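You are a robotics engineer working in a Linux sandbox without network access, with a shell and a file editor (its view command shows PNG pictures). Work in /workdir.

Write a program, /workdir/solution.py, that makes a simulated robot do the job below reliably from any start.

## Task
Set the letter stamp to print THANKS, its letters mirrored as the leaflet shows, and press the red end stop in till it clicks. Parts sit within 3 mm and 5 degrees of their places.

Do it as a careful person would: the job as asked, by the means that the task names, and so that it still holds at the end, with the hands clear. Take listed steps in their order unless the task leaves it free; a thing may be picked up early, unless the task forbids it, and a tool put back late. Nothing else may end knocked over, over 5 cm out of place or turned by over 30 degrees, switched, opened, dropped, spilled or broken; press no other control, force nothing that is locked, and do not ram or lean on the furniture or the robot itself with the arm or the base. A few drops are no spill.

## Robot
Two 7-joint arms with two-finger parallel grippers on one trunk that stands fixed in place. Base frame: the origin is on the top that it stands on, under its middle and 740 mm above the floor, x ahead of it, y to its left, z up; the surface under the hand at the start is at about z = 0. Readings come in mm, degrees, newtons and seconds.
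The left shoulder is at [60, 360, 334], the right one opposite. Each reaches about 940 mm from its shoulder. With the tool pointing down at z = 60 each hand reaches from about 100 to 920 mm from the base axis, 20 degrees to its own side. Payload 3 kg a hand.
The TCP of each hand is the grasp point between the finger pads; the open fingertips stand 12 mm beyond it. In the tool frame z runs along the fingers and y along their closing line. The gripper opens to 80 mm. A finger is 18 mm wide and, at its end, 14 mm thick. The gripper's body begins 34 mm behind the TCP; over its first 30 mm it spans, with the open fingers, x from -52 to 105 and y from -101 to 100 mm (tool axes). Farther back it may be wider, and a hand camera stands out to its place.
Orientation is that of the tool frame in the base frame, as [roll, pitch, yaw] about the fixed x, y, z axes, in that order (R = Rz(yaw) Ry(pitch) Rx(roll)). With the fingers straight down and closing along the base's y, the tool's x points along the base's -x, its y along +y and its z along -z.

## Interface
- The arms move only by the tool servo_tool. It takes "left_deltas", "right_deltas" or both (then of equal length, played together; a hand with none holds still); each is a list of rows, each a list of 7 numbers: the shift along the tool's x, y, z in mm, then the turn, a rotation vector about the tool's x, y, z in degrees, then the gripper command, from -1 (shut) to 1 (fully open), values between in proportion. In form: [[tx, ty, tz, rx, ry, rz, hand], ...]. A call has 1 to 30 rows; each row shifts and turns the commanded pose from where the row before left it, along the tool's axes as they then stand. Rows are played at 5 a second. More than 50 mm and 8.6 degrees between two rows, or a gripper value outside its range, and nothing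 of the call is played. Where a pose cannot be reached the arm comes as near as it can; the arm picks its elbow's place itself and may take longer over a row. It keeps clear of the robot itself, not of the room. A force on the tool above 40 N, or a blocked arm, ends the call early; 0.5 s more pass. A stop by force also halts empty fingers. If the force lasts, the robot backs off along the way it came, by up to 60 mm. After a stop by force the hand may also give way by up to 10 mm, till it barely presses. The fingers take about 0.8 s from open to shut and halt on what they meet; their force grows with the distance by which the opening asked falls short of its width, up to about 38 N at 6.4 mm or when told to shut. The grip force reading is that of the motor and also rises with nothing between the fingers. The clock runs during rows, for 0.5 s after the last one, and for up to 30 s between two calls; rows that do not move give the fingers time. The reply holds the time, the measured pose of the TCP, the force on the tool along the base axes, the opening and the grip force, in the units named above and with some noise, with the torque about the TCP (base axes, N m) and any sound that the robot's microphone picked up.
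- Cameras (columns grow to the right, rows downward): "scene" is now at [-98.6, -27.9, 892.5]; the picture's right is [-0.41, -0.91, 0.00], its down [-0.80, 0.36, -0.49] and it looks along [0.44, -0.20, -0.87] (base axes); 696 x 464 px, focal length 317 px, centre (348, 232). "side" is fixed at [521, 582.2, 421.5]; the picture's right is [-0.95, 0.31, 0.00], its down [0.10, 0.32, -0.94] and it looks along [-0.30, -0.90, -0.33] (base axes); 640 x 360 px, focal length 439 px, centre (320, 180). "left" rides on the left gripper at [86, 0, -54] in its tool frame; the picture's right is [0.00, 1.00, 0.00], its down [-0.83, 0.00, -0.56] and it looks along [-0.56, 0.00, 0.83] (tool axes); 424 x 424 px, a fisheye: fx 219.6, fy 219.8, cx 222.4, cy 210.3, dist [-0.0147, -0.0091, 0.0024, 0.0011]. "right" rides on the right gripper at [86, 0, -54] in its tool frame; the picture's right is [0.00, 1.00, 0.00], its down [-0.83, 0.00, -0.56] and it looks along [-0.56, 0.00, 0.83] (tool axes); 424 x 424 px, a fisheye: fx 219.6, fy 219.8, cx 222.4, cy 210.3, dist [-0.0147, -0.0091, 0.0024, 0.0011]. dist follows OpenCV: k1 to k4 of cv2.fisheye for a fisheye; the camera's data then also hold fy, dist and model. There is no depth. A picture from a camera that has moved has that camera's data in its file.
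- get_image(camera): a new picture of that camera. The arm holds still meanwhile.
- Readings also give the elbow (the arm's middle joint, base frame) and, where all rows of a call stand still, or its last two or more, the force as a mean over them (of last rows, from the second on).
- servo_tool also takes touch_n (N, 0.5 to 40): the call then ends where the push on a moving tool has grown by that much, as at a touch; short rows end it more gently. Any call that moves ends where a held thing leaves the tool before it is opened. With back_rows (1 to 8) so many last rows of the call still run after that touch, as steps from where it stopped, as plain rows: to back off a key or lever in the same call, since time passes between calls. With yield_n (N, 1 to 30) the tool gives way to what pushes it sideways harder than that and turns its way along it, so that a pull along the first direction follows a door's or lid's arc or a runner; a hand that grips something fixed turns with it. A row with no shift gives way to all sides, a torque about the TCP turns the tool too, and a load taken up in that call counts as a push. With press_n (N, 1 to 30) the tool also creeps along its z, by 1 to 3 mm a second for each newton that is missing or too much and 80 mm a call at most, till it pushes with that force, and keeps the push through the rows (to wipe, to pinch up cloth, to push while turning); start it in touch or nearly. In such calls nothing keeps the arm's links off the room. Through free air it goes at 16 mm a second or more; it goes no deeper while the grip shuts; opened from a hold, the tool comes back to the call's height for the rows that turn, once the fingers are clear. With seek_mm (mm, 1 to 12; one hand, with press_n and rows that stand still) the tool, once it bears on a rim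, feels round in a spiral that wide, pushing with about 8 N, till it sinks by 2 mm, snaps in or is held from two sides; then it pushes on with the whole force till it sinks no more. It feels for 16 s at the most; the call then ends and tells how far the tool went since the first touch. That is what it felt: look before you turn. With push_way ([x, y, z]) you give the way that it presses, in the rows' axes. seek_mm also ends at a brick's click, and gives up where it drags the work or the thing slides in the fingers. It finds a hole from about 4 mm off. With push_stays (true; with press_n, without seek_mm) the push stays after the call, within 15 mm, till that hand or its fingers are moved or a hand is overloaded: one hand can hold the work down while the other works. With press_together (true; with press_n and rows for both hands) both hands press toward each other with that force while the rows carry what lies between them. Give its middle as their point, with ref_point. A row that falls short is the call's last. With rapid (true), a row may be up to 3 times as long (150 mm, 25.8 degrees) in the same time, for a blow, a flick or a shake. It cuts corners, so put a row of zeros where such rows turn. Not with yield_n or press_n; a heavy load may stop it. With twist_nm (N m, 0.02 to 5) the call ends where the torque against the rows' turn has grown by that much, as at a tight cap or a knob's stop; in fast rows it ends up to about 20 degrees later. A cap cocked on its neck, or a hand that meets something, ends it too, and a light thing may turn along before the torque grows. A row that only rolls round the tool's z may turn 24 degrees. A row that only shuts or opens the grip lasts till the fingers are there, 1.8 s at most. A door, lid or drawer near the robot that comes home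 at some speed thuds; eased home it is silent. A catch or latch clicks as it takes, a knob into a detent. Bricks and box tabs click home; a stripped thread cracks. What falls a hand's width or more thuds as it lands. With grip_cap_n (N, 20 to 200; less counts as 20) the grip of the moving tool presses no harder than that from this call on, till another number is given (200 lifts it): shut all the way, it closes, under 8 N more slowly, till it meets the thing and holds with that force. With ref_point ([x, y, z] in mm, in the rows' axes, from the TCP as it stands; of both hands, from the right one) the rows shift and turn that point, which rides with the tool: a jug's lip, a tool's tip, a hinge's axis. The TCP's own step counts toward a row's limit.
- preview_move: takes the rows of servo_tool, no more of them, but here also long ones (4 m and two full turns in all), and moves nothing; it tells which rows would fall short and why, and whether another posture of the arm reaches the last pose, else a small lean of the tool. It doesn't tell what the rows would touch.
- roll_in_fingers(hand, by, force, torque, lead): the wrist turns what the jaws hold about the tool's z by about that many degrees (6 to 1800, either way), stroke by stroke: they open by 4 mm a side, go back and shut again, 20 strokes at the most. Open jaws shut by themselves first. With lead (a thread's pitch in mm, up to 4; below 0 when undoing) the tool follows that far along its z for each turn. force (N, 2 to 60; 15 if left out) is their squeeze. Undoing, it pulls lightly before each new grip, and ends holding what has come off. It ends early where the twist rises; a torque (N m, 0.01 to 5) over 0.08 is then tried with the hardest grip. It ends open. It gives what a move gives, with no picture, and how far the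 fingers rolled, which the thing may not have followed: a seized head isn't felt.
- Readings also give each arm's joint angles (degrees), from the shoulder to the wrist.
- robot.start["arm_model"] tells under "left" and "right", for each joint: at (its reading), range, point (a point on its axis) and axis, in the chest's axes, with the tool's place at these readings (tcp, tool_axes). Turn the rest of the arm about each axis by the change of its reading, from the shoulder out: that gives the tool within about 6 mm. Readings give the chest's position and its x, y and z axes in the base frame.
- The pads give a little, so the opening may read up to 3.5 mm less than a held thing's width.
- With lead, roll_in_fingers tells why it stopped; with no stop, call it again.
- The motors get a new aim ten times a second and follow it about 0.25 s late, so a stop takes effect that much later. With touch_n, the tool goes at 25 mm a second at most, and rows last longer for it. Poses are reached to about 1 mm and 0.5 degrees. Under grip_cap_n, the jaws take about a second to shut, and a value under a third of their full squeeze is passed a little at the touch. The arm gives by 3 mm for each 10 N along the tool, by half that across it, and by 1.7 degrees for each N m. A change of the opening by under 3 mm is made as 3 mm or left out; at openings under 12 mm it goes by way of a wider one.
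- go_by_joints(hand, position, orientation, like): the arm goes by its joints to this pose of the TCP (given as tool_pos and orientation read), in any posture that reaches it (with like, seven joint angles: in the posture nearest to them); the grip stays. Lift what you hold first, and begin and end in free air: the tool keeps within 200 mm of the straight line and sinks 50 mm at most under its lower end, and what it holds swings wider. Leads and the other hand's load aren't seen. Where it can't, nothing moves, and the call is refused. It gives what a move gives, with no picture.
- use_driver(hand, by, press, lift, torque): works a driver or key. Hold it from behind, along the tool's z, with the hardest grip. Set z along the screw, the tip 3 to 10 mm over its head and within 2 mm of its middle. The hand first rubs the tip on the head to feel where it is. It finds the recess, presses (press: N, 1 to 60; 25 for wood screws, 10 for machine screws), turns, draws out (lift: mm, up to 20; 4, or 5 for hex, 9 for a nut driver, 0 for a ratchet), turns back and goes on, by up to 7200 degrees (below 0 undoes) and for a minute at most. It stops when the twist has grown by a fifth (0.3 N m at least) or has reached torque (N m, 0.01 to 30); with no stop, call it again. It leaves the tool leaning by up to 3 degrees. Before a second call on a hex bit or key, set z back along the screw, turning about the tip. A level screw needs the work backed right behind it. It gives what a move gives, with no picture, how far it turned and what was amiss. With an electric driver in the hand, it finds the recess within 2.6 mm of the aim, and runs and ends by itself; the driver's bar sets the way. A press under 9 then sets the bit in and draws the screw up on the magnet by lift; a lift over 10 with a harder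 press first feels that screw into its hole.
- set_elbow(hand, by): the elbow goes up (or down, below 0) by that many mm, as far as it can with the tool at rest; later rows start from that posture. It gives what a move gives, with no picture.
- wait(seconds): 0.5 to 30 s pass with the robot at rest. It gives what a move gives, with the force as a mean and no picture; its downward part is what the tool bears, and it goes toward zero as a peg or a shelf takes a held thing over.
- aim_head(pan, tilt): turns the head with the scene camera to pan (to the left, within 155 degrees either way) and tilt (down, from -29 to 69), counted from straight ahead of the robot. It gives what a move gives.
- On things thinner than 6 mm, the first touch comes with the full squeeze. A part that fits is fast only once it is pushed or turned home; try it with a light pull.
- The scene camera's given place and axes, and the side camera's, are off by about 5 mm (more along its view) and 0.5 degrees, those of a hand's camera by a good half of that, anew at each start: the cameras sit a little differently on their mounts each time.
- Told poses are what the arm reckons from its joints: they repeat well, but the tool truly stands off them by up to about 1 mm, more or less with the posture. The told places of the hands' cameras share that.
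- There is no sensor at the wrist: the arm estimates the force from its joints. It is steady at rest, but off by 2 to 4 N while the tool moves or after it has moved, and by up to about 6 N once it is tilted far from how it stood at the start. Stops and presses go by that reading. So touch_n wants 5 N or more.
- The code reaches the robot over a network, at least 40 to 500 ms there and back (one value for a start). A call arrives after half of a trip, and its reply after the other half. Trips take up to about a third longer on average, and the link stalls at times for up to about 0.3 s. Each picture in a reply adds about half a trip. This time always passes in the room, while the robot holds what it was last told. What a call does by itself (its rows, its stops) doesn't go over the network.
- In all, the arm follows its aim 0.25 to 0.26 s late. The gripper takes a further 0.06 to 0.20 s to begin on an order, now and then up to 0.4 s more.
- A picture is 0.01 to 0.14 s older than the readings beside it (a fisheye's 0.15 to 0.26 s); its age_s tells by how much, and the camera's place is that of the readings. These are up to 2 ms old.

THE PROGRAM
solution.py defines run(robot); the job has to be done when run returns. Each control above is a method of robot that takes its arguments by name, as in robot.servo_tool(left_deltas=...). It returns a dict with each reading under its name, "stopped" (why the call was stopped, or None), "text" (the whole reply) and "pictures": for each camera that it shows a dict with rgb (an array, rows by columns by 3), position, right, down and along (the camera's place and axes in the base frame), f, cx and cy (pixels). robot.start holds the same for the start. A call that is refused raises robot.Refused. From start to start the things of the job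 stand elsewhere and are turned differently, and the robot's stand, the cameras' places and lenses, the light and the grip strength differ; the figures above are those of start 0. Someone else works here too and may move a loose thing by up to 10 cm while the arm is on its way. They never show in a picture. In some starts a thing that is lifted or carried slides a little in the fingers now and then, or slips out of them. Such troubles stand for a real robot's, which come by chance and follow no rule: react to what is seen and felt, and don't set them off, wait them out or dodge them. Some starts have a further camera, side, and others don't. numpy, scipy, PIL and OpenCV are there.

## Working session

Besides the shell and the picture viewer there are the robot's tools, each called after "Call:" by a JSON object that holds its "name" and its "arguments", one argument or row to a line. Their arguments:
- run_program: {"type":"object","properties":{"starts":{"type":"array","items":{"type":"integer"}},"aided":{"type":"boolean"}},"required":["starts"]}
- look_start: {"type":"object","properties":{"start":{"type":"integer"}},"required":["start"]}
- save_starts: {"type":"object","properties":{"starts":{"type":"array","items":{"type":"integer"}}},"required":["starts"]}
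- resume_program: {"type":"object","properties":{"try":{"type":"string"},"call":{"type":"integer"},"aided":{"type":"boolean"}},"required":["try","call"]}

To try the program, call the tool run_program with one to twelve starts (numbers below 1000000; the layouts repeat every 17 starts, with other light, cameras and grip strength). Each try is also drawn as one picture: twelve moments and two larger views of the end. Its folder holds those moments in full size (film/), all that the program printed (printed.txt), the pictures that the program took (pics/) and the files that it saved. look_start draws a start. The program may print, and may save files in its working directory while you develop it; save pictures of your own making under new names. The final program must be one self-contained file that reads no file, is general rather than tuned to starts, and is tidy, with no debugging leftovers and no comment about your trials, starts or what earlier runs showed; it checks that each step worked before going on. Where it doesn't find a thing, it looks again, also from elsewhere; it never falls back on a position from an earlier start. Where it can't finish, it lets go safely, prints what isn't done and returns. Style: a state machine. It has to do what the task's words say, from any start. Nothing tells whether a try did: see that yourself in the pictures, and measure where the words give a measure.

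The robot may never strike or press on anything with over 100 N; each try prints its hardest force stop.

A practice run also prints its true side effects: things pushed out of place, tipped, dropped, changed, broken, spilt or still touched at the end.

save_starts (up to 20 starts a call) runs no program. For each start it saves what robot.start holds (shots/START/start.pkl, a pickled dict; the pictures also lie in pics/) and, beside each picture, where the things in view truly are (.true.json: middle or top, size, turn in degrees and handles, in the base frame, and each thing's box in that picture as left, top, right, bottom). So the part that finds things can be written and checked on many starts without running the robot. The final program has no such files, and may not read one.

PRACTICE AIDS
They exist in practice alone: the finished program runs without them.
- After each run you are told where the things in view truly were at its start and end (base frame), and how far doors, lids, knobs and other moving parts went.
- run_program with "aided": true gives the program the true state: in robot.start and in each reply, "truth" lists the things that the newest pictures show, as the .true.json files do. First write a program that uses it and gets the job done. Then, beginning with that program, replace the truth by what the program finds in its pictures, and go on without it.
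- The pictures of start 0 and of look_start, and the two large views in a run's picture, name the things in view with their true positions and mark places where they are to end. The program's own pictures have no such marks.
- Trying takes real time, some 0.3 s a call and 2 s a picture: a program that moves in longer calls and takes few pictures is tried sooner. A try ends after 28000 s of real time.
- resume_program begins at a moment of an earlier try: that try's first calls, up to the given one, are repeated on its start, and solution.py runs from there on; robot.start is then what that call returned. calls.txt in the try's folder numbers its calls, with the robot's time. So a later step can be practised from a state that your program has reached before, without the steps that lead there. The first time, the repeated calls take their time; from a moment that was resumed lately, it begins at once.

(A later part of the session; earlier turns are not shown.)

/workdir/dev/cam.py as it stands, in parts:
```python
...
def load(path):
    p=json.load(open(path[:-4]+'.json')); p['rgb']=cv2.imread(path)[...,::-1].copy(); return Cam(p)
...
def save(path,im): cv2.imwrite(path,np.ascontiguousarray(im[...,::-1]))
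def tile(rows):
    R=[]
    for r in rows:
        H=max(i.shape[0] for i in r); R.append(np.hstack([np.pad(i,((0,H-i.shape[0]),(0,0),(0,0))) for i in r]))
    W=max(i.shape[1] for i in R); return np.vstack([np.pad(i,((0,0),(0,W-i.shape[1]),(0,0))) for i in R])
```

```bash
cd /workdir; cat src/10_geometry.py src/30_robot.py
```

```text
"""Set the letter stamp to THANKS and press its end stop home.

Lengths are in mm, angles in degrees, and a pose is a 4 x 4 matrix in the base frame.
"""
import itertools
from collections import namedtuple

import cv2
import numpy as np
from scipy.optimize import least_squares
from scipy.spatial.transform import Rotation


class Setback(Exception):
    """A step did not work out; the job may go on by looking and trying again."""


# ---------------------------------------------------------------- geometry

def shift(x=0.0, y=0.0, z=0.0):
    pose = np.eye(4)
    pose[:3, 3] = x, y, z
    return pose


def spin(vector):
    """The turn by a rotation vector."""
    pose = np.eye(4)
    pose[:3, :3] = cv2.Rodrigues(np.radians(np.asarray(vector, float)))[0]
    return pose


def turn(axis, angle):
    return spin(np.eye(3)["xyz".index(axis)] * angle)


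def level(x, y, yaw, z=0.0):
    return shift(x, y, z) @ turn("z", yaw)


def downward(heading, tilt):
    """Fingers down, the camera's side toward `heading` and raised by `tilt`."""
    return turn("z", heading) @ turn("x", 180) @ turn("y", tilt)


def inverse(pose):
    back = np.eye(4)
    back[:3, :3] = pose[:3, :3].T
    back[:3, 3] = -pose[:3, :3].T @ pose[:3, 3]
    return back


def carry(pose, points):
    return np.asarray(points, float) @ pose[:3, :3].T + pose[:3, 3]


def rotation_vector(pose):
    return Rotation.from_matrix(pose[:3, :3]).as_rotvec(degrees=True)


def heading_of(pose):
    return np.degrees(np.arctan2(pose[1, 0], pose[0, 0]))


def apart(a, b):
    """The distance and the angle between two poses."""
    step = inverse(a) @ b
    return np.linalg.norm(step[:3, 3]), np.linalg.norm(rotation_vector(step))


def between(a, b, share):
    turned = a @ spin(share * rotation_vector(inverse(a) @ b))
    turned[:3, 3] = a[:3, 3] + share * (b[:3, 3] - a[:3, 3])
    return turned


def unit(vectors):
    return vectors / (np.linalg.norm(vectors, axis=-1, keepdims=True) + 1e-12)


def lattice(*axes):
    return np.stack(np.meshgrid(*axes, indexing="ij"), -1).reshape(-1, len(axes)).astype(float)


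def span(low, high, step):
    return np.linspace(low, high, int(np.ceil((high - low) / step)) + 1)


class Box:
    """A box given by its extents in `frame`, swollen by `pad` all round."""

    def __init__(self, x, y, z, frame=np.eye(4), pad=0.0):
        low, high = np.array([x, y, z], float).T
        self.pose = frame @ shift(*(low + high) / 2)
        self.back = inverse(self.pose)
        self.half = (high - low) / 2
        self.pad = pad

    def moved(self, pose, pad=None):
        extents = np.outer(self.half, [-1, 1])
        return Box(*extents, pose @ self.pose, self.pad if pad is None else pad)

    def corners(self):
        return carry(self.pose, lattice(*np.outer(self.half, [-1, 1])))

    def skin(self, step):
        points = lattice(*(span(-h, h, step) for h in self.half))
        return carry(self.pose, points[np.isclose(np.abs(points), self.half).any(1)])

    def distance(self, points):
        beyond = np.abs(carry(self.back, points)) - self.half
        outside = np.linalg.norm(np.maximum(beyond, 0), axis=-1)
        return outside + np.minimum(beyond.max(-1), 0) - self.pad

    def hides(self, eye, points):
        """Which points the box hides from `eye`."""
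        start = carry(self.back, eye)
        way = carry(self.back, points) - start + 1e-9
        reach = (self.half + self.pad) * np.sign(way)
        enter, leave = ((-reach - start) / way).max(-1), ((reach - start) / way).min(-1)
        return (enter < leave) & (enter < 1) & (leave > 0)


# ---------------------------------------------------------------- the robot's shape

SIDES = ("left", "right")
SHOULDER = {"left": np.array([60.0, 360, 334]), "right": np.array([60.0, -360, 334])}
LINKS = ((0, 0, 0), (0, -90, 0), (0, 90, 316), (82.5, 90, 0), (-82.5, -90, 384), (0, 90, 0),
         (88, 90, 207))  # offset, twist and length of each link
JOINT_SIGN = {"left": np.array([-1, 1, -1, -1, -1, -1, -1]),
              "right": np.array([1, 1, 1, -1, 1, -1, 1])}
JOINT_ZERO = np.array([0, 0, 0, 0, 0, 180, 180])
JOINT_LOW = np.array([-164, -99, -164, 6, -164, -33, -209])
JOINT_HIGH = np.array([164, 99, 164, 174, 164, 179, 119])
PARKED = np.array([0.0, -30, 0, 95, 0, 100, 0])

# Balls that enclose the arm: link, centre in the link's frame, radius.
BALLS = np.array([
    (0, 0, -30, -50, 60), (0, 0, -72, 0, 62),
    (1, 0, 0, 72, 62), (1, 0, -50, 32, 62), (1, 0, -105, 0, 62), (1, 0, -160, 0, 60),
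    (2, 0, 0, -100, 60), (2, 25, 18, -58, 60), (2, 55, 35, -25, 60), (2, 82, 55, 0, 60),
    (3, 0, 0, 55, 60), (3, -30, 30, 35, 60), (3, -65, 60, 15, 60), (3, -82, 100, 0, 60),
    (4, 0, 0, -235, 60), (4, 0, 18, -190, 58), (4, 0, 55, -145, 45), (4, 0, 80, -105, 38),
    (4, 0, 88, -60, 42), (4, 0, 82, 0, 54), (4, 0, 42, 0, 54),
    (5, 0, 0, 8, 54), (5, 45, 8, 0, 52), (5, 88, 0, 0, 48), (5, 88, 55, 0, 48),
    (6, 0, 0, -172, 47), (6, 0, 0, -142, 47), (6, 0, 68, -138, 30), (6, 0, -68, -138, 30),
    (6, 0, 70, -72, 38), (6, 0, -70, -72, 38), (6, 0, 0, -72, 45), (6, 91, 0, -63, 20),
    (6, 0, 0, -10, 25)], float)
UPPER_ARM, FOREARM, HAND = slice(0, 10), slice(10, 29), slice(29, None)

HAND_BODY = [Box((-22, 22), (-101, 101), (-55, -34)), Box((-31, 31), (-101, 101), (-117, -55)),
             Box((-52, -31), (-18, 18), (-83, -43)),
             Box((-13, 13), (-13, 13), (-13, 13), shift(91, 0, -64) @ turn("y", -34))]
HAND_SKIN = np.concatenate([box.skin(12) for box in HAND_BODY])
CAMERA_MOUNT = shift(86, 0, -54) @ turn("y", -34.2) @ turn("z", 90)
PAD_MIDDLE, PAD_HALF_WIDTH, PAD_HALF_LENGTH = 4.0, 9.0, 8.0


def fingers(gap):
    pieces = ((9, (0, 14), (-4, 12)), (10, (8, 20), (-14, -4)), (11, (14, 27), (-34, -14)))
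    return [Box((-wide, wide), sorted(way * (gap / 2 + np.array(thick))), long)
            for way in (-1, 1) for wide, thick, long in pieces]


def hand_points(gap, load=()):
    """Points all over the hand, and over the boxes that it holds, in the tool frame."""
    return np.concatenate([HAND_SKIN] + [box.skin(7) for box in [*fingers(gap), *load]])


def link_pose(index, angle):
    offset, twist, length = LINKS[index]
    pose = np.tile(np.eye(4), np.shape(angle) + (1, 1))
    pose[..., 0, 0] = pose[..., 1, 1] = np.cos(angle)
    pose[..., 1, 0] = np.sin(angle)
    pose[..., 0, 1] = -np.sin(angle)
    pose[..., 2, 3] = length
    return shift(offset) @ turn("x", twist) @ pose


def link_frames(side, joints):
    """The poses of the seven links; the last is that of the tool."""
    angles = np.radians(np.asarray(joints) * JOINT_SIGN[side] + JOINT_ZERO)
    frames = [shift(*SHOULDER[side])]
    for index in range(7):
        frames.append(frames[-1] @ link_pose(index, angles[..., index]))
    return np.stack(frames[1:], -3)


def arm_balls(side, joints):
    """Centre and radius of each ball; the left arm is the mirror image of the right."""
    link = BALLS[:, 0].astype(int)
    centres = BALLS[:, 1:4].copy()
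    if side == "left":
        centres[np.arange(len(link)), 1 + link % 2] *= -1
    frames = link_frames(side, joints)[..., link, :3, :]
    centres = np.einsum("...bij,bj->...bi", frames[..., :3], centres) + frames[..., 3]
    return np.insert(centres, 3, BALLS[:, 4], axis=-1)


def postures(side, tool, spare=6.0):
    """Joint angles that put the tool at a pose, `spare` degrees inside the joints' ranges."""
    roll = np.radians(np.arange(JOINT_LOW[6], JOINT_HIGH[6], 2.0) * JOINT_SIGN[side][6] + 180)
    wrist = shift(*-SHOULDER[side]) @ tool @ np.linalg.inv(link_pose(6, roll))
    axes, reach = wrist[:, :3, :3], wrist[:, :3, 3]
    upper, lower = np.hypot(316, 82.5), np.hypot(384, 82.5)
    zero, found = np.zeros_like(roll), []

    def seen_from(frame, vector):
        return np.einsum("nji,nj->ni", frame[:, :3, :3], vector)

    with np.errstate(invalid="ignore"):
        elbow = (np.arccos((upper ** 2 + lower ** 2 - (reach ** 2).sum(1)) / (2 * upper * lower))
                 - np.pi - np.arctan2(82.5, 316) - np.arctan2(82.5, 384))
        straight = link_pose(2, zero) @ link_pose(3, elbow) @ link_pose(4, zero)
        wanted, given = seen_from(straight, straight[:, :3, 3]), seen_from(axes, reach)
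        opening = np.arccos(wanted[:, 2] / np.hypot(given[:, 0], given[:, 1]))
        for way, flip in itertools.product((1, -1), repeat=2):
            bend = np.arctan2(given[:, 0], given[:, 1]) + way * opening
            forearm = axes @ link_pose(5, bend)[:, :3, :3].transpose(0, 2, 1)
            got = seen_from(forearm, reach)
            twist = np.arctan2(wanted[:, 1], wanted[:, 0]) - np.arctan2(got[:, 1], got[:, 0])
            below = (link_pose(3, elbow) @ link_pose(4, twist))[:, :3, :3]
            top = forearm @ below.transpose(0, 2, 1)
            found.append(np.stack([np.arctan2(flip * top[:, 1, 2], flip * top[:, 0, 2]),
                                   flip * np.arccos(np.clip(top[:, 2, 2], -1, 1)),
                                   np.arctan2(flip * top[:, 2, 1], -flip * top[:, 2, 0]),
                                   elbow, twist, bend, roll], 1))
        middle = (JOINT_LOW + JOINT_HIGH) / 2
        joints = (np.degrees(np.concatenate(found)) - JOINT_ZERO) * JOINT_SIGN[side]
        joints = (joints - middle + 180) % 360 - 180 + middle
    inside = (joints > JOINT_LOW + spare) & (joints < JOINT_HIGH - spare)
    return joints[inside.all(1) & (joints[:, 3] > 42)]


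def robot_stand():
    """The parts of the robot that stay put: the arms' feet and the camera's mast."""
    boxes = [Box((0, 0), (0, 0), (-50, 30), pad=58), Box((-115, 85), (-30, 30), (80, 108), pad=6),
             Box((-20, 20), (-20, 20), (0, 850), shift(z=100) @ turn("y", -11.5), pad=10),
             Box((-160, -60), (-70, 70), (840, 940), pad=20)]
    for x, y, z in SHOULDER.values():
        boxes += [Box((x - 90, x), (y, y), (0, 70), pad=84), Box((x, x), (y, y), (0, z), pad=68),
                  Box((x - 150, x + 45), (y - 95, y + 95), (0, 15), pad=4)]
    return boxes


class Space:
    """Tells where one arm is free to be."""

    LINK_MARGIN = 8.0
    PATH_MARGIN = 15.0

    def __init__(self, side, boxes, other_joints):
        self.side = side
        self.other_arm = arm_balls(SIDES[side == "left"], other_joints) + [0, 0, 0, 15]
        self.boxes = list(boxes)
        self.all_boxes = self.boxes + robot_stand()

    def hand_room(self, tools, points):
        """How far points of the hand stay from everything, for each tool pose."""
        tools = np.asarray(tools).reshape(-1, 4, 4)
        middle = (points.min(0) + points.max(0)) / 2
        radius = np.linalg.norm(points - middle, axis=1).max()
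        centres = tools[:, :3, :3] @ middle + tools[:, :3, 3]
        placed = points @ tools[:, :3, :3].transpose(0, 2, 1) + tools[:, None, :3, 3]
        room = np.full(len(tools), 30.0)
        for box in self.all_boxes:
            near = box.distance(centres) - radius < room
            if near.any():
                room[near] = np.minimum(room[near], box.distance(placed[near]).min(1))
        return room

    def arm_room(self, joints):
        """How far the links stay from everything and from each other, for each posture."""
        balls = arm_balls(self.side, joints)

        def gaps(a, b):
            length = np.linalg.norm(a[..., :, None, :3] - b[..., None, :, :3], axis=-1)
            return (length - a[..., :, None, 3] - b[..., None, :, 3]).min((-1, -2))

        room = [gaps(balls, self.other_arm), gaps(balls[:, 19:], balls[:, :6]),
                gaps(balls[:, HAND], balls[:, :17])]
        for links, boxes in ((UPPER_ARM, self.boxes), (FOREARM, self.all_boxes)):
            own = balls[:, links]
            room += [(box.distance(own[..., :3]) - own[..., 3]).min(1) for box in boxes]
        return np.min(room, 0) - self.LINK_MARGIN

    def room(self, joints, points):
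        tools = link_frames(self.side, joints)[:, 6]
        return np.minimum(self.arm_room(joints), self.hand_room(tools, points))

    def posture(self, tools, near):
        """The best posture for the first tool pose from which the others can be reached too.

        Returns the posture and its cost, or None.
        """
        options = cost = None
        for tool in tools:
            joints = postures(self.side, tool)
            if len(joints):
                room = self.arm_room(joints)
                spare = np.minimum(joints - JOINT_LOW, JOINT_HIGH - joints)
                strain = (np.maximum(25 - spare, 0) ** 2).sum(1) / 5 + 2 * np.maximum(25 - room, 0)
                joints, strain = joints[room > 0], strain[room > 0]
            if not len(joints):
                return None
            if options is None:
                options, last = joints, joints
                cost = strain + 0.5 * np.linalg.norm(joints - near, axis=1)
                cost += 0.4 * np.abs(joints[:, [0, 2, 4]]).sum(1)
            else:
                change = np.linalg.norm(last[:, None] - joints, axis=2)
                nearest = change.argmin(1)
                cost = cost + np.where(change.min(1) < 40, strain[nearest], np.inf)
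                last = joints[nearest]
        best = cost.argmin()
        return (options[best], cost[best]) if np.isfinite(cost[best]) else None

    def route(self, start, goal, points):
        """Postures from start to goal with free straight joint moves between them, or None."""
        ends = np.array([start, goal])
        at_ends = self.room(ends, points)

        def free(a, b):
            steps = np.linspace(a, b, int(np.abs(b - a) @ [8, 8, 6, 6, 3, 3, 1.5] / 14) + 2)
            away = np.linalg.norm(steps[:, None] - ends, axis=2)
            needed = np.minimum(self.PATH_MARGIN, (at_ends - 1.5 + 0.3 * away).min(1))
            return all((self.room(steps[k::4], points) >= needed[k::4]).all()
                       for k in range(min(4, len(steps))))

        if free(start, goal):
            return [goal]
        path = self._search(start, goal, free)
        if path is None:
            return None
        short = [0]
        while short[-1] < len(path) - 1:
            here = short[-1]
            short.append(next(k for k in range(len(path) - 1, here, -1)
                              if k == here + 1 or free(path[here], path[k])))
        return [path[k] for k in short[1:]]

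    @staticmethod
    def _search(start, goal, free):
        """Grow a tree of postures from each end, toward ever bolder detours, till they meet."""
        random = np.random.default_rng(0)
        trees = [[[start]], [[goal]]]
        for attempt in range(600):
            grown, other = trees[attempt % 2], trees[1 - attempt % 2]
            aim = start + random.random() * (goal - start) + [0, -12, 0, 0, 0, 0, 0]
            aim = np.clip(aim + random.normal(0, 6 + attempt / 6, 7), JOINT_LOW + 6, JOINT_HIGH - 6)
            branch = min(grown, key=lambda chain: np.linalg.norm(chain[-1] - aim))
            if attempt % 4 > 1:
                aim = branch[-1] + unit(aim - branch[-1] + random.normal(0, 15, 7)) * 15
                aim = np.clip(aim, JOINT_LOW + 6, JOINT_HIGH - 6)
            if not free(branch[-1], aim):
                continue
            grown.append(branch + [aim])
            meeting = min(other, key=lambda chain: np.linalg.norm(chain[-1] - aim))
            if free(aim, meeting[-1]):
                path = grown[-1] + meeting[::-1]
                return path[::-1] if attempt % 2 else path
        return None
```

```bash
cd /workdir; cat src/40_view.py src/50_arm.py dev/e3.py
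```

```text
# ---------------------------------------------------------------- pictures

# What grows across an edge, as weights on the logarithms of red, green and blue.
LIGHTER, DARKER = (1.0, 0.0, 0.0), (-1.0, 0.0, 0.0)
LESS_RED, LESS_WARM = (-1.0, 1.0, 0.0), (-1.0, 0.0, 1.0)


def outline(corners, normal, contrast, step, closed=True):
    """Samples of an edge that runs anticlockwise about `normal`, with the inside on its left.

    Each holds a point, the edge's direction, the way out and the contrast in going out.
    """
    corners = np.asarray(corners, float)
    rows = []
    for a, b in list(zip(corners, np.roll(corners, -1, 0)))[:None if closed else -1]:
        count = max(1, int(np.linalg.norm(b - a) / step))
        along = unit(b - a)
        rows += [(a + (b - a) * (k + 0.5) / count, along, np.cross(along, normal), contrast)
                 for k in range(count)]
    return np.array(rows)


class View:
    """A picture, with the place of its camera and what the hand hides in it."""

    def __init__(self, picture, camera=None, screens=()):
        if camera is None:
            camera = shift(*picture["position"])
            camera[:3, :3] = np.array([picture[k] for k in ("right", "down", "along")]).T
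        self.camera, self.screens = camera, list(screens)
        self.eye = camera[:3, 3]
        self.focal = np.array([picture["f"], picture.get("fy", picture["f"])])
        self.centre = np.array([picture["cx"], picture["cy"]])
        self.bend = picture["dist"] if picture.get("model") == "fisheye" else None
        self.rgb = cv2.GaussianBlur(np.asarray(picture["rgb"], np.float32), (0, 0), 0.6)
        self.size = np.array(self.rgb.shape[1::-1])

    def pixels(self, points):
        local = (np.asarray(points, float) - self.eye) @ self.camera[:3, :3]
        if self.bend is None:
            return local[..., :2] / np.maximum(local[..., 2:], 1e-3) * self.focal + self.centre
        off_axis = np.linalg.norm(local[..., :2], axis=-1, keepdims=True) + 1e-9
        angle = np.arctan2(off_axis, local[..., 2:])
        angle = angle * np.polyval([*self.bend[::-1], 1], np.minimum(angle, 1.5) ** 2)
        return local[..., :2] * angle / off_axis * self.focal + self.centre

    def shows(self, points, boxes=()):
        """Which points lie in the picture, hidden neither by the hand nor by `boxes`."""
        pixels = self.pixels(points)
        seen = ((pixels > 4) & (pixels < self.size - 5)).all(-1)
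        if self.bend is not None:
            seen &= np.linalg.norm(pixels - self.centre, axis=-1) < 0.97 * self.focal[0]
        for box in [*self.screens, *boxes]:
            seen &= ~box.hides(self.eye, points)
        return seen

    def sample(self, pixels, image=None):
        image = self.rgb if image is None else image
        rows = np.asarray(pixels, np.float32).reshape(-1, pixels.shape[-2], 2)
        values = cv2.remap(image, rows, None, cv2.INTER_LINEAR, borderMode=cv2.BORDER_REPLICATE)
        return values.reshape(pixels.shape[:-1] + image.shape[2:])

    def find_edges(self, pose, edges, reach):
        """Search across each edge sample: where the edge lies, its normal and its strength."""
        points = carry(pose, edges[:, 0])
        pixels = self.pixels(points)
        along, out = (self.pixels(points + 0.2 * edges[:, k] @ pose[:3, :3].T) - pixels
                      for k in (1, 2))
        along = unit(along)
        normal = unit(out - along * (out * along).sum(1, keepdims=True))
        steps = np.arange(-reach - 1, reach + 1.1, 0.5)
        line = pixels[:, None] + steps[:, None] * normal[:, None]
        colours = np.mean([self.sample(line + k * along[:, None]) for k in (-0.8, 0, 0.8)], 0)
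        slope = np.linalg.norm(colours[:, 2:] - colours[:, :-2], axis=2)
        logs = np.einsum("nsc,nc->ns", np.log(colours + 8), edges[:, 3])
        fitting = np.clip((logs[:, 2:] - logs[:, :-2]) / 0.03, 0, 1)
        merit = np.sqrt(slope) * fitting * np.exp(-0.5 * (steps[1:-1] / reach) ** 2)
        merit[:, 1:-1] *= (slope[:, 1:-1] >= slope[:, :-2]) & (slope[:, 1:-1] >= slope[:, 2:])
        peak = merit[:, 1:-1].argmax(1) + 1
        index = np.arange(len(peak))
        before, top, after = (slope[index, peak + k] for k in (-1, 0, 1))
        fine = 0.25 * (after - before) / np.maximum(2 * top - before - after, 1e-3)
        offset = steps[peak + 1] + np.clip(fine, -0.5, 0.5)
        strength = np.clip(top / 15, 0, 1) * fitting[index, peak] * (merit[index, peak] > 0)
        return pixels + offset[:, None] * normal, normal, strength

    def fit(self, pose, edges, slack, reaches=(4, 2.5, 1.5)):
        """Move a pose, along and about its own axes, till its edges lie on the picture's.

        `slack` tells how far it may be off in each of the six. Returns the pose and the share
        of the edges that agree.
        """
        if len(edges) < 8:
            return pose, 0.0
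        free = np.flatnonzero(slack)
        basis = np.diag(np.asarray(slack, float))[free]
        amounts = np.zeros(len(free))

        def moved(amounts):
            step = amounts @ basis
            return pose @ shift(*step[:3]) @ spin(step[3:])

        def misses(amounts):
            return ((self.pixels(carry(moved(amounts), edges[:, 0])) - found) * normal).sum(1)

        for reach in reaches:
            found, normal, strength = self.find_edges(moved(amounts), edges, reach)
            miss = misses(amounts)
            slopes = np.stack([(misses(amounts + 0.01 * axis) - miss) / 0.01
                               for axis in np.eye(len(free))], 1)
            change = np.zeros(len(free))
            for tolerance in np.geomspace(reach, max(0.5, reach / 4), 6):
                weight = strength / (1 + ((miss + slopes @ change) / tolerance) ** 2)
                weighed = slopes.T * weight
                change = -np.linalg.solve(weighed @ slopes + np.eye(len(free)),
                                          weighed @ miss + amounts)
            amounts = amounts + change
        return moved(amounts), float(np.mean((np.abs(misses(amounts)) < 1) & (strength > 0.25)))


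# ---------------------------------------------------------------- moving

class Arm:
    """One arm with its gripper and camera."""

    def __init__(self, robot, readings, side):
        self.robot, self.readings, self.side = robot, readings, side
        self.aim = self.tool
        self.grip = 1.0
        self.mount = CAMERA_MOUNT
        self.heard = ""

    def _read(self, name):
        return np.array(self.readings[f"{self.side}_{name}"], float)

    @property
    def tool(self):
        pose = shift(*self._read("tool_pos"))
        pose[:3, :3] = Rotation.from_euler("xyz", self._read("orientation"), True).as_matrix()
        return pose

    @property
    def joints(self):
        return self._read("joint angles")

    @property
    def gap(self):
        return float(self._read("finger_gap"))

    @property
    def force(self):
        return self._read("ft_force")

    def _note(self, reply):
        self.readings.update(reply)
        self.heard += " ".join(line for line in reply["text"].splitlines() if "heard" in line)
        return reply["stopped"]

    def _servo(self, rows, **options):
        rows = [[*map(float, row), self.grip] for row in rows]
        return self._note(self.robot.servo_tool(**{f"{self.side}_deltas": rows}, **options))

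    def move(self, target, speed=120.0, touch=None, rest=0):
        """Go straight to a pose. Returns None, or why the arm stopped on the way."""
        start = self.aim
        length, angle = apart(start, target)
        count = int(np.clip(np.ceil(max(5 * length / speed, angle / 6)), 1, 30 - rest))
        poses = [between(start, target, k / count) for k in range(count + 1)]
        steps = [inverse(a) @ b for a, b in zip(poses, poses[1:])]
        rows = [[*step[:3, 3], *rotation_vector(step)] for step in steps] + [[0] * 6] * rest
        stopped = self._servo(rows, **({"touch_n": touch} if touch else {}))
        self.aim = target
        if stopped and "on the row's line" in stopped:
            way = target[:3, 3] - start[:3, 3]
            self.aim = between(start, target, (self.tool[:3, 3] - start[:3, 3]) @ way / (way @ way))
        elif stopped:
            self.aim = self.tool
        return stopped

    def open_to(self, gap):
        self.grip = float(np.clip(gap / 40 - 1, -1, 1))
        if self._servo([[0] * 6]):
            self.aim = self.tool

    def swing(self, joints):
        """Go to a posture by the joints, in pieces short enough to keep to the straight way."""
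        start = self.joints
        count = int(np.ceil((np.abs(joints - start) / [45, 35, 60, 45, 90, 60, 170]).max()))
        for k in range(1, count + 1):
            like = start + (joints - start) * k / count
            tool = link_frames(self.side, like)[6]
            angles = Rotation.from_matrix(tool[:3, :3]).as_euler("xyz", True)
            try:
                stopped = self._note(self.robot.go_by_joints(
                    hand=self.side, position=tool[:3, 3].tolist(), orientation=angles.tolist(),
                    like=like.tolist()))
            except self.robot.Refused as refusal:
                raise Setback(f"the {self.side} arm was refused a move: {refusal}")
            self.aim = self.tool if stopped else tool
            if stopped:
                raise Setback(f"the {self.side} arm was stopped: {stopped}")


import pickle, time
def room_boxes(H, leaf):
    B=[Box((-3000,3000),(-3000,3000),(-500,0),H),Box((378,900),(-3000,3000),(-500,3000),H,10),Box((-3000,3000),(412,900),(-500,3000),H,10),
       Box((318,400),(-3000,-45),(175,208),H,10),Box((-84.5,84.5),(-20.5,20.5),(0,75),H,3),Box((-107,107),(-29,29),(0,58),H,3),
       Box((-1200,-365),(-300,412),(0,40),H,5),Box((-720,-520),(140,350),(0,140),H,10),
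       Box((-210,210),(0,305),(-200,0),leaf@turn('x',60),8)]
    return B
def run(robot):
    np.set_printoptions(suppress=True,precision=2,linewidth=200)
    rd=dict(robot.start); arms={s:Arm(robot,rd,s) for s in SIDES}
    T={t['name']:t for t in rd['truth']}
    H=level(*T['stamp holder']['centre'][:2],-90); lf=T['stamp leaflet']; leaf=level(*lf['centre'][:2],lf['yaw'])@shift(0,-96)
    boxes=room_boxes(H,leaf)+[Box((-20,20),(-20,20),(0,32),level(*t['centre'][:2],0)) for n,t in T.items() if 'block' in n or 'stop' in n]
    log=[]
    def space(s): return Space(s,boxes,arms[SIDES[s=='left']].joints)
    def goto(s,q):
        t=time.process_time(); r=space(s).route(arms[s].joints,q,hand_points(80)); 
        if r is None: print('no route'); return False
        try:
            for w in r: arms[s].swing(w)
        except Setback as e: print(e); return False
        print(s,len(r),'cpu',round(time.process_time()-t,2),'t',rd['time'],q.round(),'err',(inverse(arms[s].aim)@arms[s].tool)[:3,3],np.abs(arms[s].joints-q).max().round(1)); return True
    def view(s,tag,cam,heading,tilt,rng=(0,)):
        for dh in rng:
            R=downward(heading+dh,tilt); tool=shift(*(np.array(cam)-R[:3,:3]@[86,0,-54]))@R
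            sp=space(s)
            if sp.hand_room(tool,hand_points(80))[0]<8: continue
            o=sp.posture([tool],arms[s].joints)
            if o is None or not goto(s,o[0]): continue
            arms[s].move(arms[s].aim)
            log.append((tag,s,robot.get_image(camera=s)['pictures'][s],{k:v for k,v in rd.items() if k not in('pictures','text','arm_model','truth')})); return
        print('no view',tag)
    try:
        goto('right',PARKED)
        hx,hy=H[:2,3]
        for s in SIDES:
            for hd,ti,dy,z in [(180,20,0,300),(180,20,200,300),(180,20,-200,300),(90,0,50,190),(90,30,-30,230),(180,0,0,190),(180,30,0,230),(-90,0,-50,190),(-90,30,30,230),(0,0,0,190),(0,30,0,230)]:
                view(s,'holder',[hx,hy+dy,z],hd,ti)
            for n,t in T.items():
                if ('block' in n or 'stop' in n) and (t['centre'][1]>hy-90)==(s=='left'):
                    for hd in (90,180,-90):
                        d=20*np.array([np.cos(np.radians(hd)),np.sin(np.radians(hd))])*(3 if hd==180 else 0.5)
                        view(s,n,[*(t['centre'][:2]+d),108],hd,0,(0,30,-30))
            goto(s,PARKED)
    finally:
        pickle.dump((T,log),open('log.pkl','wb'))
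```

```bash
cd /workdir; cat dev/cam.py dev/mont.py dev/calib.py; cat shots/0/pics/000_scene.true.json | head -c 5000
```

```text
import numpy as np, cv2, json, pickle
class Cam:
    def __init__(s, p):
        s.rgb=p['rgb']; s.pos=np.array(p['position'],float)
        R=np.array([p['right'],p['down'],p['along']],float).T
        u,_,vt=np.linalg.svd(R); s.R=u@vt
        s.f=np.array([p['f'],p.get('fy',p['f'])]); s.c=np.array([p['cx'],p['cy']])
        s.k=np.array(p['dist']) if p.get('model')=='fisheye' else None
    def proj(s,P):
        q=(np.asarray(P,float)-s.pos)@s.R
        if s.k is None: return q[...,:2]/np.maximum(q[...,2:],1e-6)*s.f+s.c
        r=np.hypot(q[...,0],q[...,1])+1e-9; t=np.arctan2(r,q[...,2]); t2=t*t
        d=t*(1+t2*(s.k[0]+t2*(s.k[1]+t2*(s.k[2]+t2*s.k[3]))))
        return q[...,:2]*(d/r)[...,None]*s.f+s.c
    def ray(s,uv):
        m=(np.asarray(uv,float)-s.c)/s.f
        if s.k is None: q=np.concatenate([m,np.ones(m.shape[:-1]+(1,))],-1)
        else:
            d=np.hypot(m[...,0],m[...,1])+1e-9; t=d.copy()
            for _ in range(8):
                t2=t*t; t=d/(1+t2*(s.k[0]+t2*(s.k[1]+t2*(s.k[2]+t2*s.k[3]))))
            q=np.concatenate([m*(np.sin(t)/d)[...,None],np.cos(t)[...,None]],-1)
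        q=q@s.R.T; return q/np.linalg.norm(q,axis=-1,keepdims=True)
    def hit(s,uv,z):
        r=s.ray(uv); return s.pos+r*((z-s.pos[2])/r[...,2])[...,None]
    def rect(s,o,ex,ey,w,h,res):
        u,v=np.meshgrid((np.arange(int(w/res))+.5)*res-w/2,(np.arange(int(h/res))+.5)*res-h/2)
        P=np.array(o,float)+u[...,None]*np.array(ex)+v[...,None]*np.array(ey)
        uv=s.proj(P).astype(np.float32)
        return cv2.remap(np.ascontiguousarray(s.rgb),uv[...,0],uv[...,1],cv2.INTER_CUBIC)
def load(path):
    p=json.load(open(path[:-4]+'.json')); p['rgb']=cv2.imread(path)[...,::-1].copy(); return Cam(p)
def grid(im,w,h,res,step=10):
    im=im.copy()
    for a in np.arange(-(w//2//step)*step,w/2,step):
        x=int((a+w/2)/res); cv2.line(im,(x,0),(x,8),(255,255,0),1); cv2.putText(im,str(int(a)),(x-8,20),0,0.35,(255,255,0),1)
    for a in np.arange(-(h//2//step)*step,h/2,step):
        y=int((a+h/2)/res); cv2.line(im,(0,y),(8,y),(255,255,0),1); cv2.putText(im,str(int(a)),(10,y+4),0,0.35,(255,255,0),1)
    return im
def save(path,im): cv2.imwrite(path,np.ascontiguousarray(im[...,::-1]))
def tile(rows):
    R=[]
    for r in rows:
        H=max(i.shape[0] for i in r); R.append(np.hstack([np.pad(i,((0,H-i.shape[0]),(0,0),(0,0))) for i in r]))
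    W=max(i.shape[1] for i in R); return np.vstack([np.pad(i,((0,0),(0,W-i.shape[1]),(0,0))) for i in R])
import sys, cv2, numpy as np
# mont.py out cols scale flip files...
out, cols, sc, flip = sys.argv[1], int(sys.argv[2]), float(sys.argv[3]), int(sys.argv[4])
ims=[]
for f in sys.argv[5:]:
    im=cv2.imread(f)
    if flip: im=im[::-1,::-1]
    im=cv2.resize(im,None,fx=sc,fy=sc,interpolation=cv2.INTER_CUBIC if sc>=1 else cv2.INTER_AREA)
    cv2.putText(im,f.split('/')[-1][:-4],(3,14),0,0.5,(0,255,255),1); ims.append(im)
H=max(i.shape[0] for i in ims); W=max(i.shape[1] for i in ims)
rows=(len(ims)+cols-1)//cols
M=np.zeros((rows*H,cols*W,3),np.uint8)
for k,i in enumerate(ims): M[k//cols*H:k//cols*H+i.shape[0],k%cols*W:k%cols*W+i.shape[1]]=i
cv2.imwrite(out,M)
import sys,pickle; sys.path.insert(0,'dev')
for f in ['10_geometry','30_robot','40_view']: exec(open(f'src/{f}.py').read())
np.set_printoptions(suppress=True,precision=2,linewidth=200)
def toolpose(st,s):
    T=shift(*st[s+'_tool_pos']); T[:3,:3]=Rotation.from_euler('xyz',st[s+'_orientation'],True).as_matrix(); return T
def told(p):
    c=shift(*p['position']); R=np.array([p[k] for k in ('right','down','along')]).T; u,_,v=np.linalg.svd(R); c[:3,:3]=u@v; return c
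def screens(tool,gap): return [b.moved(tool,1.5) for b in HAND_BODY[:2]+fingers(gap)]
def rim(L,W,z): return outline([(-L,-W,z),(L,-W,z),(L,W,z),(-L,W,z)],(0,0,1),LESS_RED,3)
def calib(run,side,mode,show=True,Z=75.):
    T,log=pickle.load(open(f'runs/{run}/log.pkl','rb'))
    V=[(p,st) for tag,s,p,st in log if tag=='holder' and s==side]
    def cam(x,p,st):
        base=toolpose(st,side)@CAMERA_MOUNT if mode=='tool' else told(p)
        return base@shift(*x[:3])@spin(x[3:6])
    x=np.zeros(12); x[6:]=[325,-172,-90,84.5,20.5,Z]
    E0=rim(84.5,20.5,0)
    def pts(x,idx): return carry(level(x[6],x[7],x[8],x[11]),E0[idx,0]*[x[9]/84.5,x[10]/20.5,1])
    for reach in (9,6,4,2,1.5):
        obs=[]
        for p,st in V:
            v=View(p,cam(x,p,st),screens(toolpose(st,side),80)); H=level(x[6],x[7],x[8],x[11])
            E=E0.copy(); E[:,0]*=[x[9]/84.5,x[10]/20.5,1]
            P=carry(H,E[:,0]); ok=v.shows(P)&(((v.eye-P)*(E[:,2]@H[:3,:3].T)).sum(1)<0)
            idx=np.flatnonzero(ok); f,n,w=v.find_edges(H,E[idx],reach); obs.append((v,p,st,idx,f,n,w))
        def res(x,split=False):
            r=[]
            for v,p,st,idx,f,n,w in obs:
                v.camera=cam(x,p,st); v.eye=v.camera[:3,3]
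                r.append(((v.pixels(pts(x,idx))-f)*n).sum(1)*w)
            if split: return r
            return np.concatenate(r+[x[:6]/[3,3,3,.4,.4,.4]*.5,[(x[11]-Z)*.3]])
        x=least_squares(res,x,loss='soft_l1',f_scale=0.5).x
    if show: print(run,side,mode,x,'rms',np.array([np.median(np.abs(r)) for r in res(x,True)]))
    return x
if __name__=='__main__':
    for run in ['005_start14','005_start3','005_start7']:
        for side in SIDES:
            for mode in ['tool','told']: calib(run,side,mode)
{"time_s": 0.0, "things": [{"name": "letter t block", "centre": [189.0, -255.0, 15.0], "size": [20.0, 26.0, 29.0], "yaw": -29.0, "tilt": 0, "foot_top_z": [0.0, 29.0], "box": [375, 266, 385, 277]}, {"name": "letter h block", "centre": [254.0, -324.0, 15.0], "size": [24.0, 26.0, 29.0], "yaw": -157.0, "tilt": 0, "foot_top_z": [0.0, 29.0], "box": [384, 238, 396, 252]}, {"name": "letter a block", "centre": [427.0, -137.0, 15.0], "size": [26.0, 26.0, 29.0], "yaw": -96.0, "tilt": 0, "foot_top_z": [0.0, 29.0], "box": [307, 217, 318, 229]}, {"name": "letter n block", "centre": [414.0, -225.0, 15.0], "size": [25.0, 26.0, 29.0], "yaw": 54.0, "tilt": 0, "foot_top_z": [0.0, 29.0], "box": [335, 210, 344, 222]}, {"name": "letter k block", "centre": [340.0, -370.0, 15.0], "size": [22.0, 26.0, 29.0], "yaw": 7.0, "tilt": 0, "foot_top_z": [0.0, 29.0], "box": [384, 212, 395, 224]}, {"name": "letter s block", "centre": [410.0, -317.0, 15.0], "size": [19.0, 26.0, 29.0], "yaw": 27.0, "tilt": 0, "foot_top_z": [0.0, 29.0], "box": [361, 201, 370, 213]}, {"name": "end stop", "centre": [393.0, 58.0, 8.0], "size": [16.0, 26.0, 34.0], "yaw": 105.0, "tilt": 90, "foot_top_z": [0.0, 16.0], "box": [252, 249, 265, 261]}, {"name": "letter r block", "centre": [265.0, -377.0, 15.0], "size": [28.0, 26.0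, 29.0], "yaw": -86.0, "tilt": 0, "foot_top_z": [0.0, 29.0], "box": [397, 229, 409, 242]}, {"name": "stamp leaflet", "centre": [605.0, -103.0, 133.0], "size": [420.0, 193.0, 265.0], "yaw": -90.0, "tilt": 0, "foot_top_z": [0.0, 265.0], "box": [187, 96, 352, 232]}, {"name": "stamp holder", "centre": [325.0, -172.0, 41.0], "size": [169.0, 41.0, 69.0], "yaw": -90.0, "tilt": 0, "foot_top_z": [6.0, 75.0], "box": [305, 219, 364, 254]}, {"name": "letter e block", "centre": [335.0, 38.0, 15.0], "size": [18.0, 26.0, 29.0], "yaw": -96.0, "tilt": 0, "foot_top_z": [0.0, 29.0], "box": [264, 262, 274, 275]}]}
```

```bash
cd /workdir; ls start0/pics runs/005_start14 runs/005_start14/pics | head -100; ls v
```

```text
runs/005_start14:
calls.txt
film
film.png
log.pkl
pics
printed.txt
solution.py

runs/005_start14/pics:
000_left.json
000_left.png
000_right.json
000_right.png
000_scene.json
000_scene.png
000_side.json
000_side.png
004_left.json
004_left.png
008_left.json
008_left.png
011_left.json
011_left.png
016_left.json
016_left.png
020_left.json
020_left.png
023_left.json
023_left.png
028_left.json
028_left.png
032_left.json
032_left.png
037_left.json
037_left.png
040_left.json
040_left.png
045_left.json
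045_left.png
049_left.json
049_left.png
054_left.json
054_left.png
061_left.json
061_left.png
066_left.json
066_left.png
071_left.json
071_left.png
076_left.json
076_left.png
082_left.json
082_left.png
087_left.json
087_left.png
092_left.json
092_left.png
097_left.json
097_left.png
101_left.json
101_left.png
106_left.json
106_left.png
111_left.json
111_left.png
118_left.json
118_left.png
124_left.json
124_left.png
128_left.json
128_left.png
136_right.json
136_right.png
140_right.json
140_right.png
143_right.json
143_right.png
148_right.json
148_right.png
152_right.json
152_right.png
155_right.json
155_right.png
159_right.json
159_right.png
162_right.json
162_right.png
166_right.json
166_right.png
171_right.json
171_right.png
175_right.json
175_right.png
181_right.json
181_right.png
184_right.json
184_right.png

start0/pics:
a.png
b.png
l0.png
scenes0.png
scenes1.png
scenes2.png
```

View /workdir/start0/pics/000_scene.png

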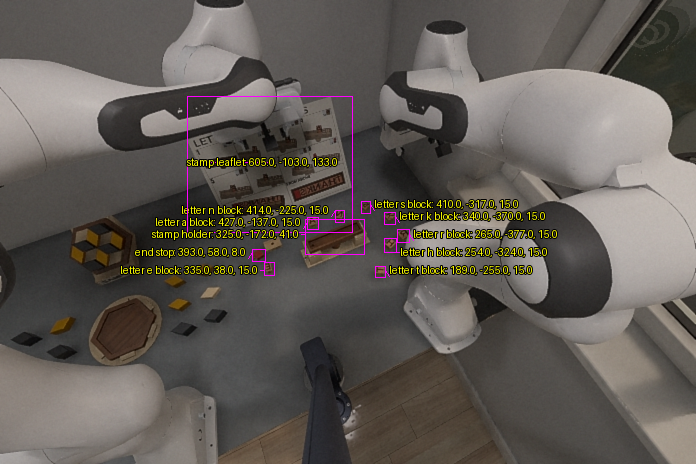

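View /workdir/start0/pics/000_left.png

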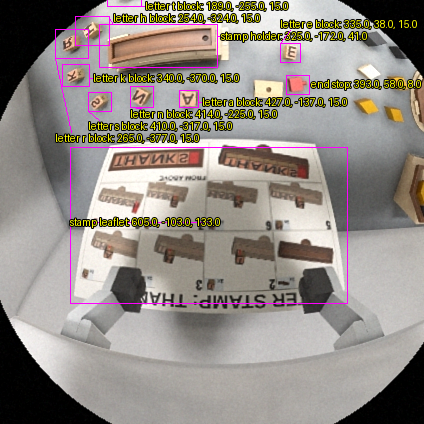

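```bash
cd /workdir; ls v runs/004_start0/pics runs/003_start0/pics | tr '\n' ' '; python3 dev/mont.py v/m.png 4 1 0 runs/005_start14/pics/{004,008,011,016,020,023,028,032,037,040,045,049}_left.png
```

```text
runs/003_start0/pics: 000_left.json 000_left.png 000_right.json 000_right.png 000_scene.json 000_scene.png 000_side.json 000_side.png 004_left.json 004_left.png 006_left.json 006_left.png 009_left.json 009_left.png 011_left.json 011_left.png 013_left.json 013_left.png 016_left.json 016_left.png 020_left.json 020_left.png 022_left.json 022_left.png 023_side.json 023_side.png 027_left.json 027_left.png 029_left.json 029_left.png 030_side.json 030_side.png 033_left.json 033_left.png 037_right.json 037_right.png 040_right.json 040_right.png 042_right.json 042_right.png 043_left.json 043_left.png  runs/004_start0/pics: 000_left.json 000_left.png 000_right.json 000_right.png 000_scene.json 000_scene.png 000_side.json 000_side.png 002_scene.json 002_scene.png 004_left.json 004_left.png 019_left.json 019_left.png 021_left.json 021_left.png 023_left.json 023_left.png 026_left.json 026_left.png 028_left.json 028_left.png 030_left.json 030_left.png 032_left.json 032_left.png 035_left.json 035_left.png 036_side.json 036_side.png 040_left.json 040_left.png 044_left.json 044_left.png 046_left.json 046_left.png 048_left.json 048_left.png 051_left.json 051_left.png 053_left.json 053_left.png 055_left.json 055_left.png 057_left.json 057_left.png 060_left.json 060_left.png 062_left.json 062_left.png 063_side.json 063_side.png 068_left.json 068_left.png 071_left.json 071_left.png 074_left.json 074_left.png 076_left.json 076_left.png 078_left.json 078_left.png 079_side.json 079_side.png 081_left.json 081_left.png 084_left.json 084_left.png 087_left.json 087_left.png 088_side.json 088_side.png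 090_left.json 090_left.png 092_left.json 092_left.png 093_side.json 093_side.png 094_scene.json 094_scene.png 097_left.json 097_left.png 099_left.json 099_left.png 102_left.json 102_left.png 105_left.json 105_left.png 106_side.json 106_side.png 122_left.json 122_left.png 123_side.json 123_side.png 126_left.json 126_left.png 127_side.json 127_side.png 130_left.json 130_left.png  v: a.png b.png l0.png scenes0.png scenes1.png scenes2.png 
```

View /workdir/v/m.png

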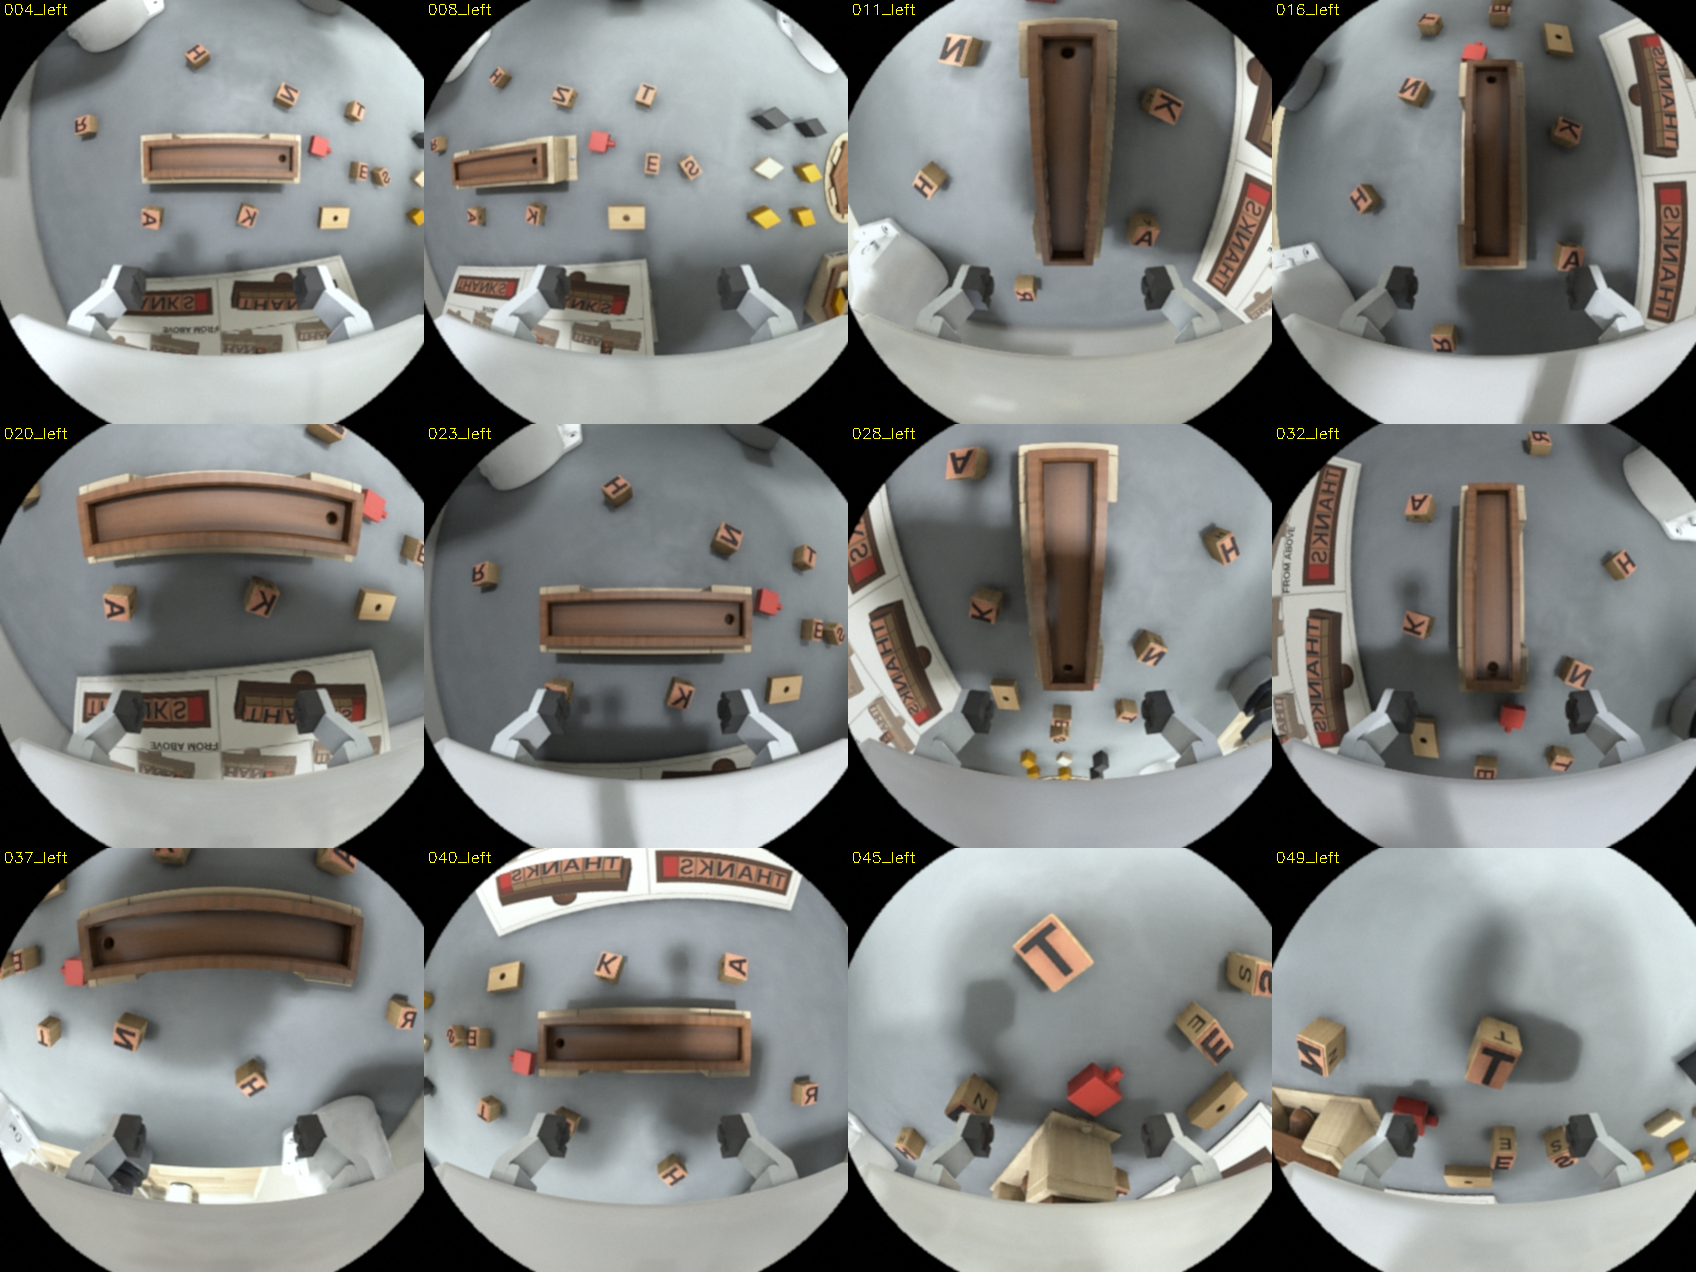

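```bash
cd /workdir; cat > dev/t2.py <<'E'
import sys,pickle; sys.path.insert(0,'dev')
from cam import *
rows=[]
for run in ['005_start14','005_start3','005_start7']:
    T,log=pickle.load(open(f'runs/{run}/log.pkl','rb'))
    r=[]
    for side in ('left','right'):
        P=np.median([p['rgb'] for tag,s,p,st in log if s==side],0).astype(np.uint8)
        p=[p for tag,s,p,st in log if s==side][0]
        print(run,side,{k:p[k] for k in ('f','fy','cx','cy','dist')},[st[side+'_finger_gap'] for tag,s,p,st in log if s==side][:6])
        P=np.clip(255*(P/255.)**0.6,0,255).astype(np.uint8)
        r+= [cv2.resize(P[255:335,80:160],None,fx=5,fy=5,interpolation=cv2.INTER_CUBIC),cv2.resize(P[255:335,280:360],None,fx=5,fy=5,interpolation=cv2.INTER_CUBIC)]
    rows.append(r)
save('v/a.png',tile(rows))
E
python3 dev/t2.py
```

```text
005_start14 left {'f': 219.6, 'fy': 219.8, 'cx': 222.4, 'cy': 210.3, 'dist': array([-0.0147, -0.0091,  0.0024,  0.0011])} [80.0, 80.0, 80.0, 80.0, 80.0, 80.0]
005_start14 right {'f': 219.6, 'fy': 219.8, 'cx': 222.4, 'cy': 210.3, 'dist': array([-0.0147, -0.0091,  0.0024,  0.0011])} [80.0, 80.0, 80.0, 80.0, 80.0, 80.0]
005_start3 left {'f': 219.6, 'fy': 219.8, 'cx': 222.4, 'cy': 210.3, 'dist': array([-0.0147, -0.0091,  0.0024,  0.0011])} [80.0, 80.0, 80.0, 80.0, 80.0, 80.0]
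005_start3 right {'f': 219.6, 'fy': 219.8, 'cx': 222.4, 'cy': 210.3, 'dist': array([-0.0147, -0.0091,  0.0024,  0.0011])} [80.0, 80.0, 80.0, 80.0, 80.0, 80.0]
005_start7 left {'f': 219.6, 'fy': 219.8, 'cx': 222.4, 'cy': 210.3, 'dist': array([-0.0147, -0.0091,  0.0024,  0.0011])} [80.1, 80.1, 80.1, 80.1, 80.1, 80.1]
005_start7 right {'f': 219.6, 'fy': 219.8, 'cx': 222.4, 'cy': 210.3, 'dist': array([-0.0147, -0.0091,  0.0024,  0.0011])} [80.1, 80.1, 80.1, 80.1, 80.1, 80.1]
```

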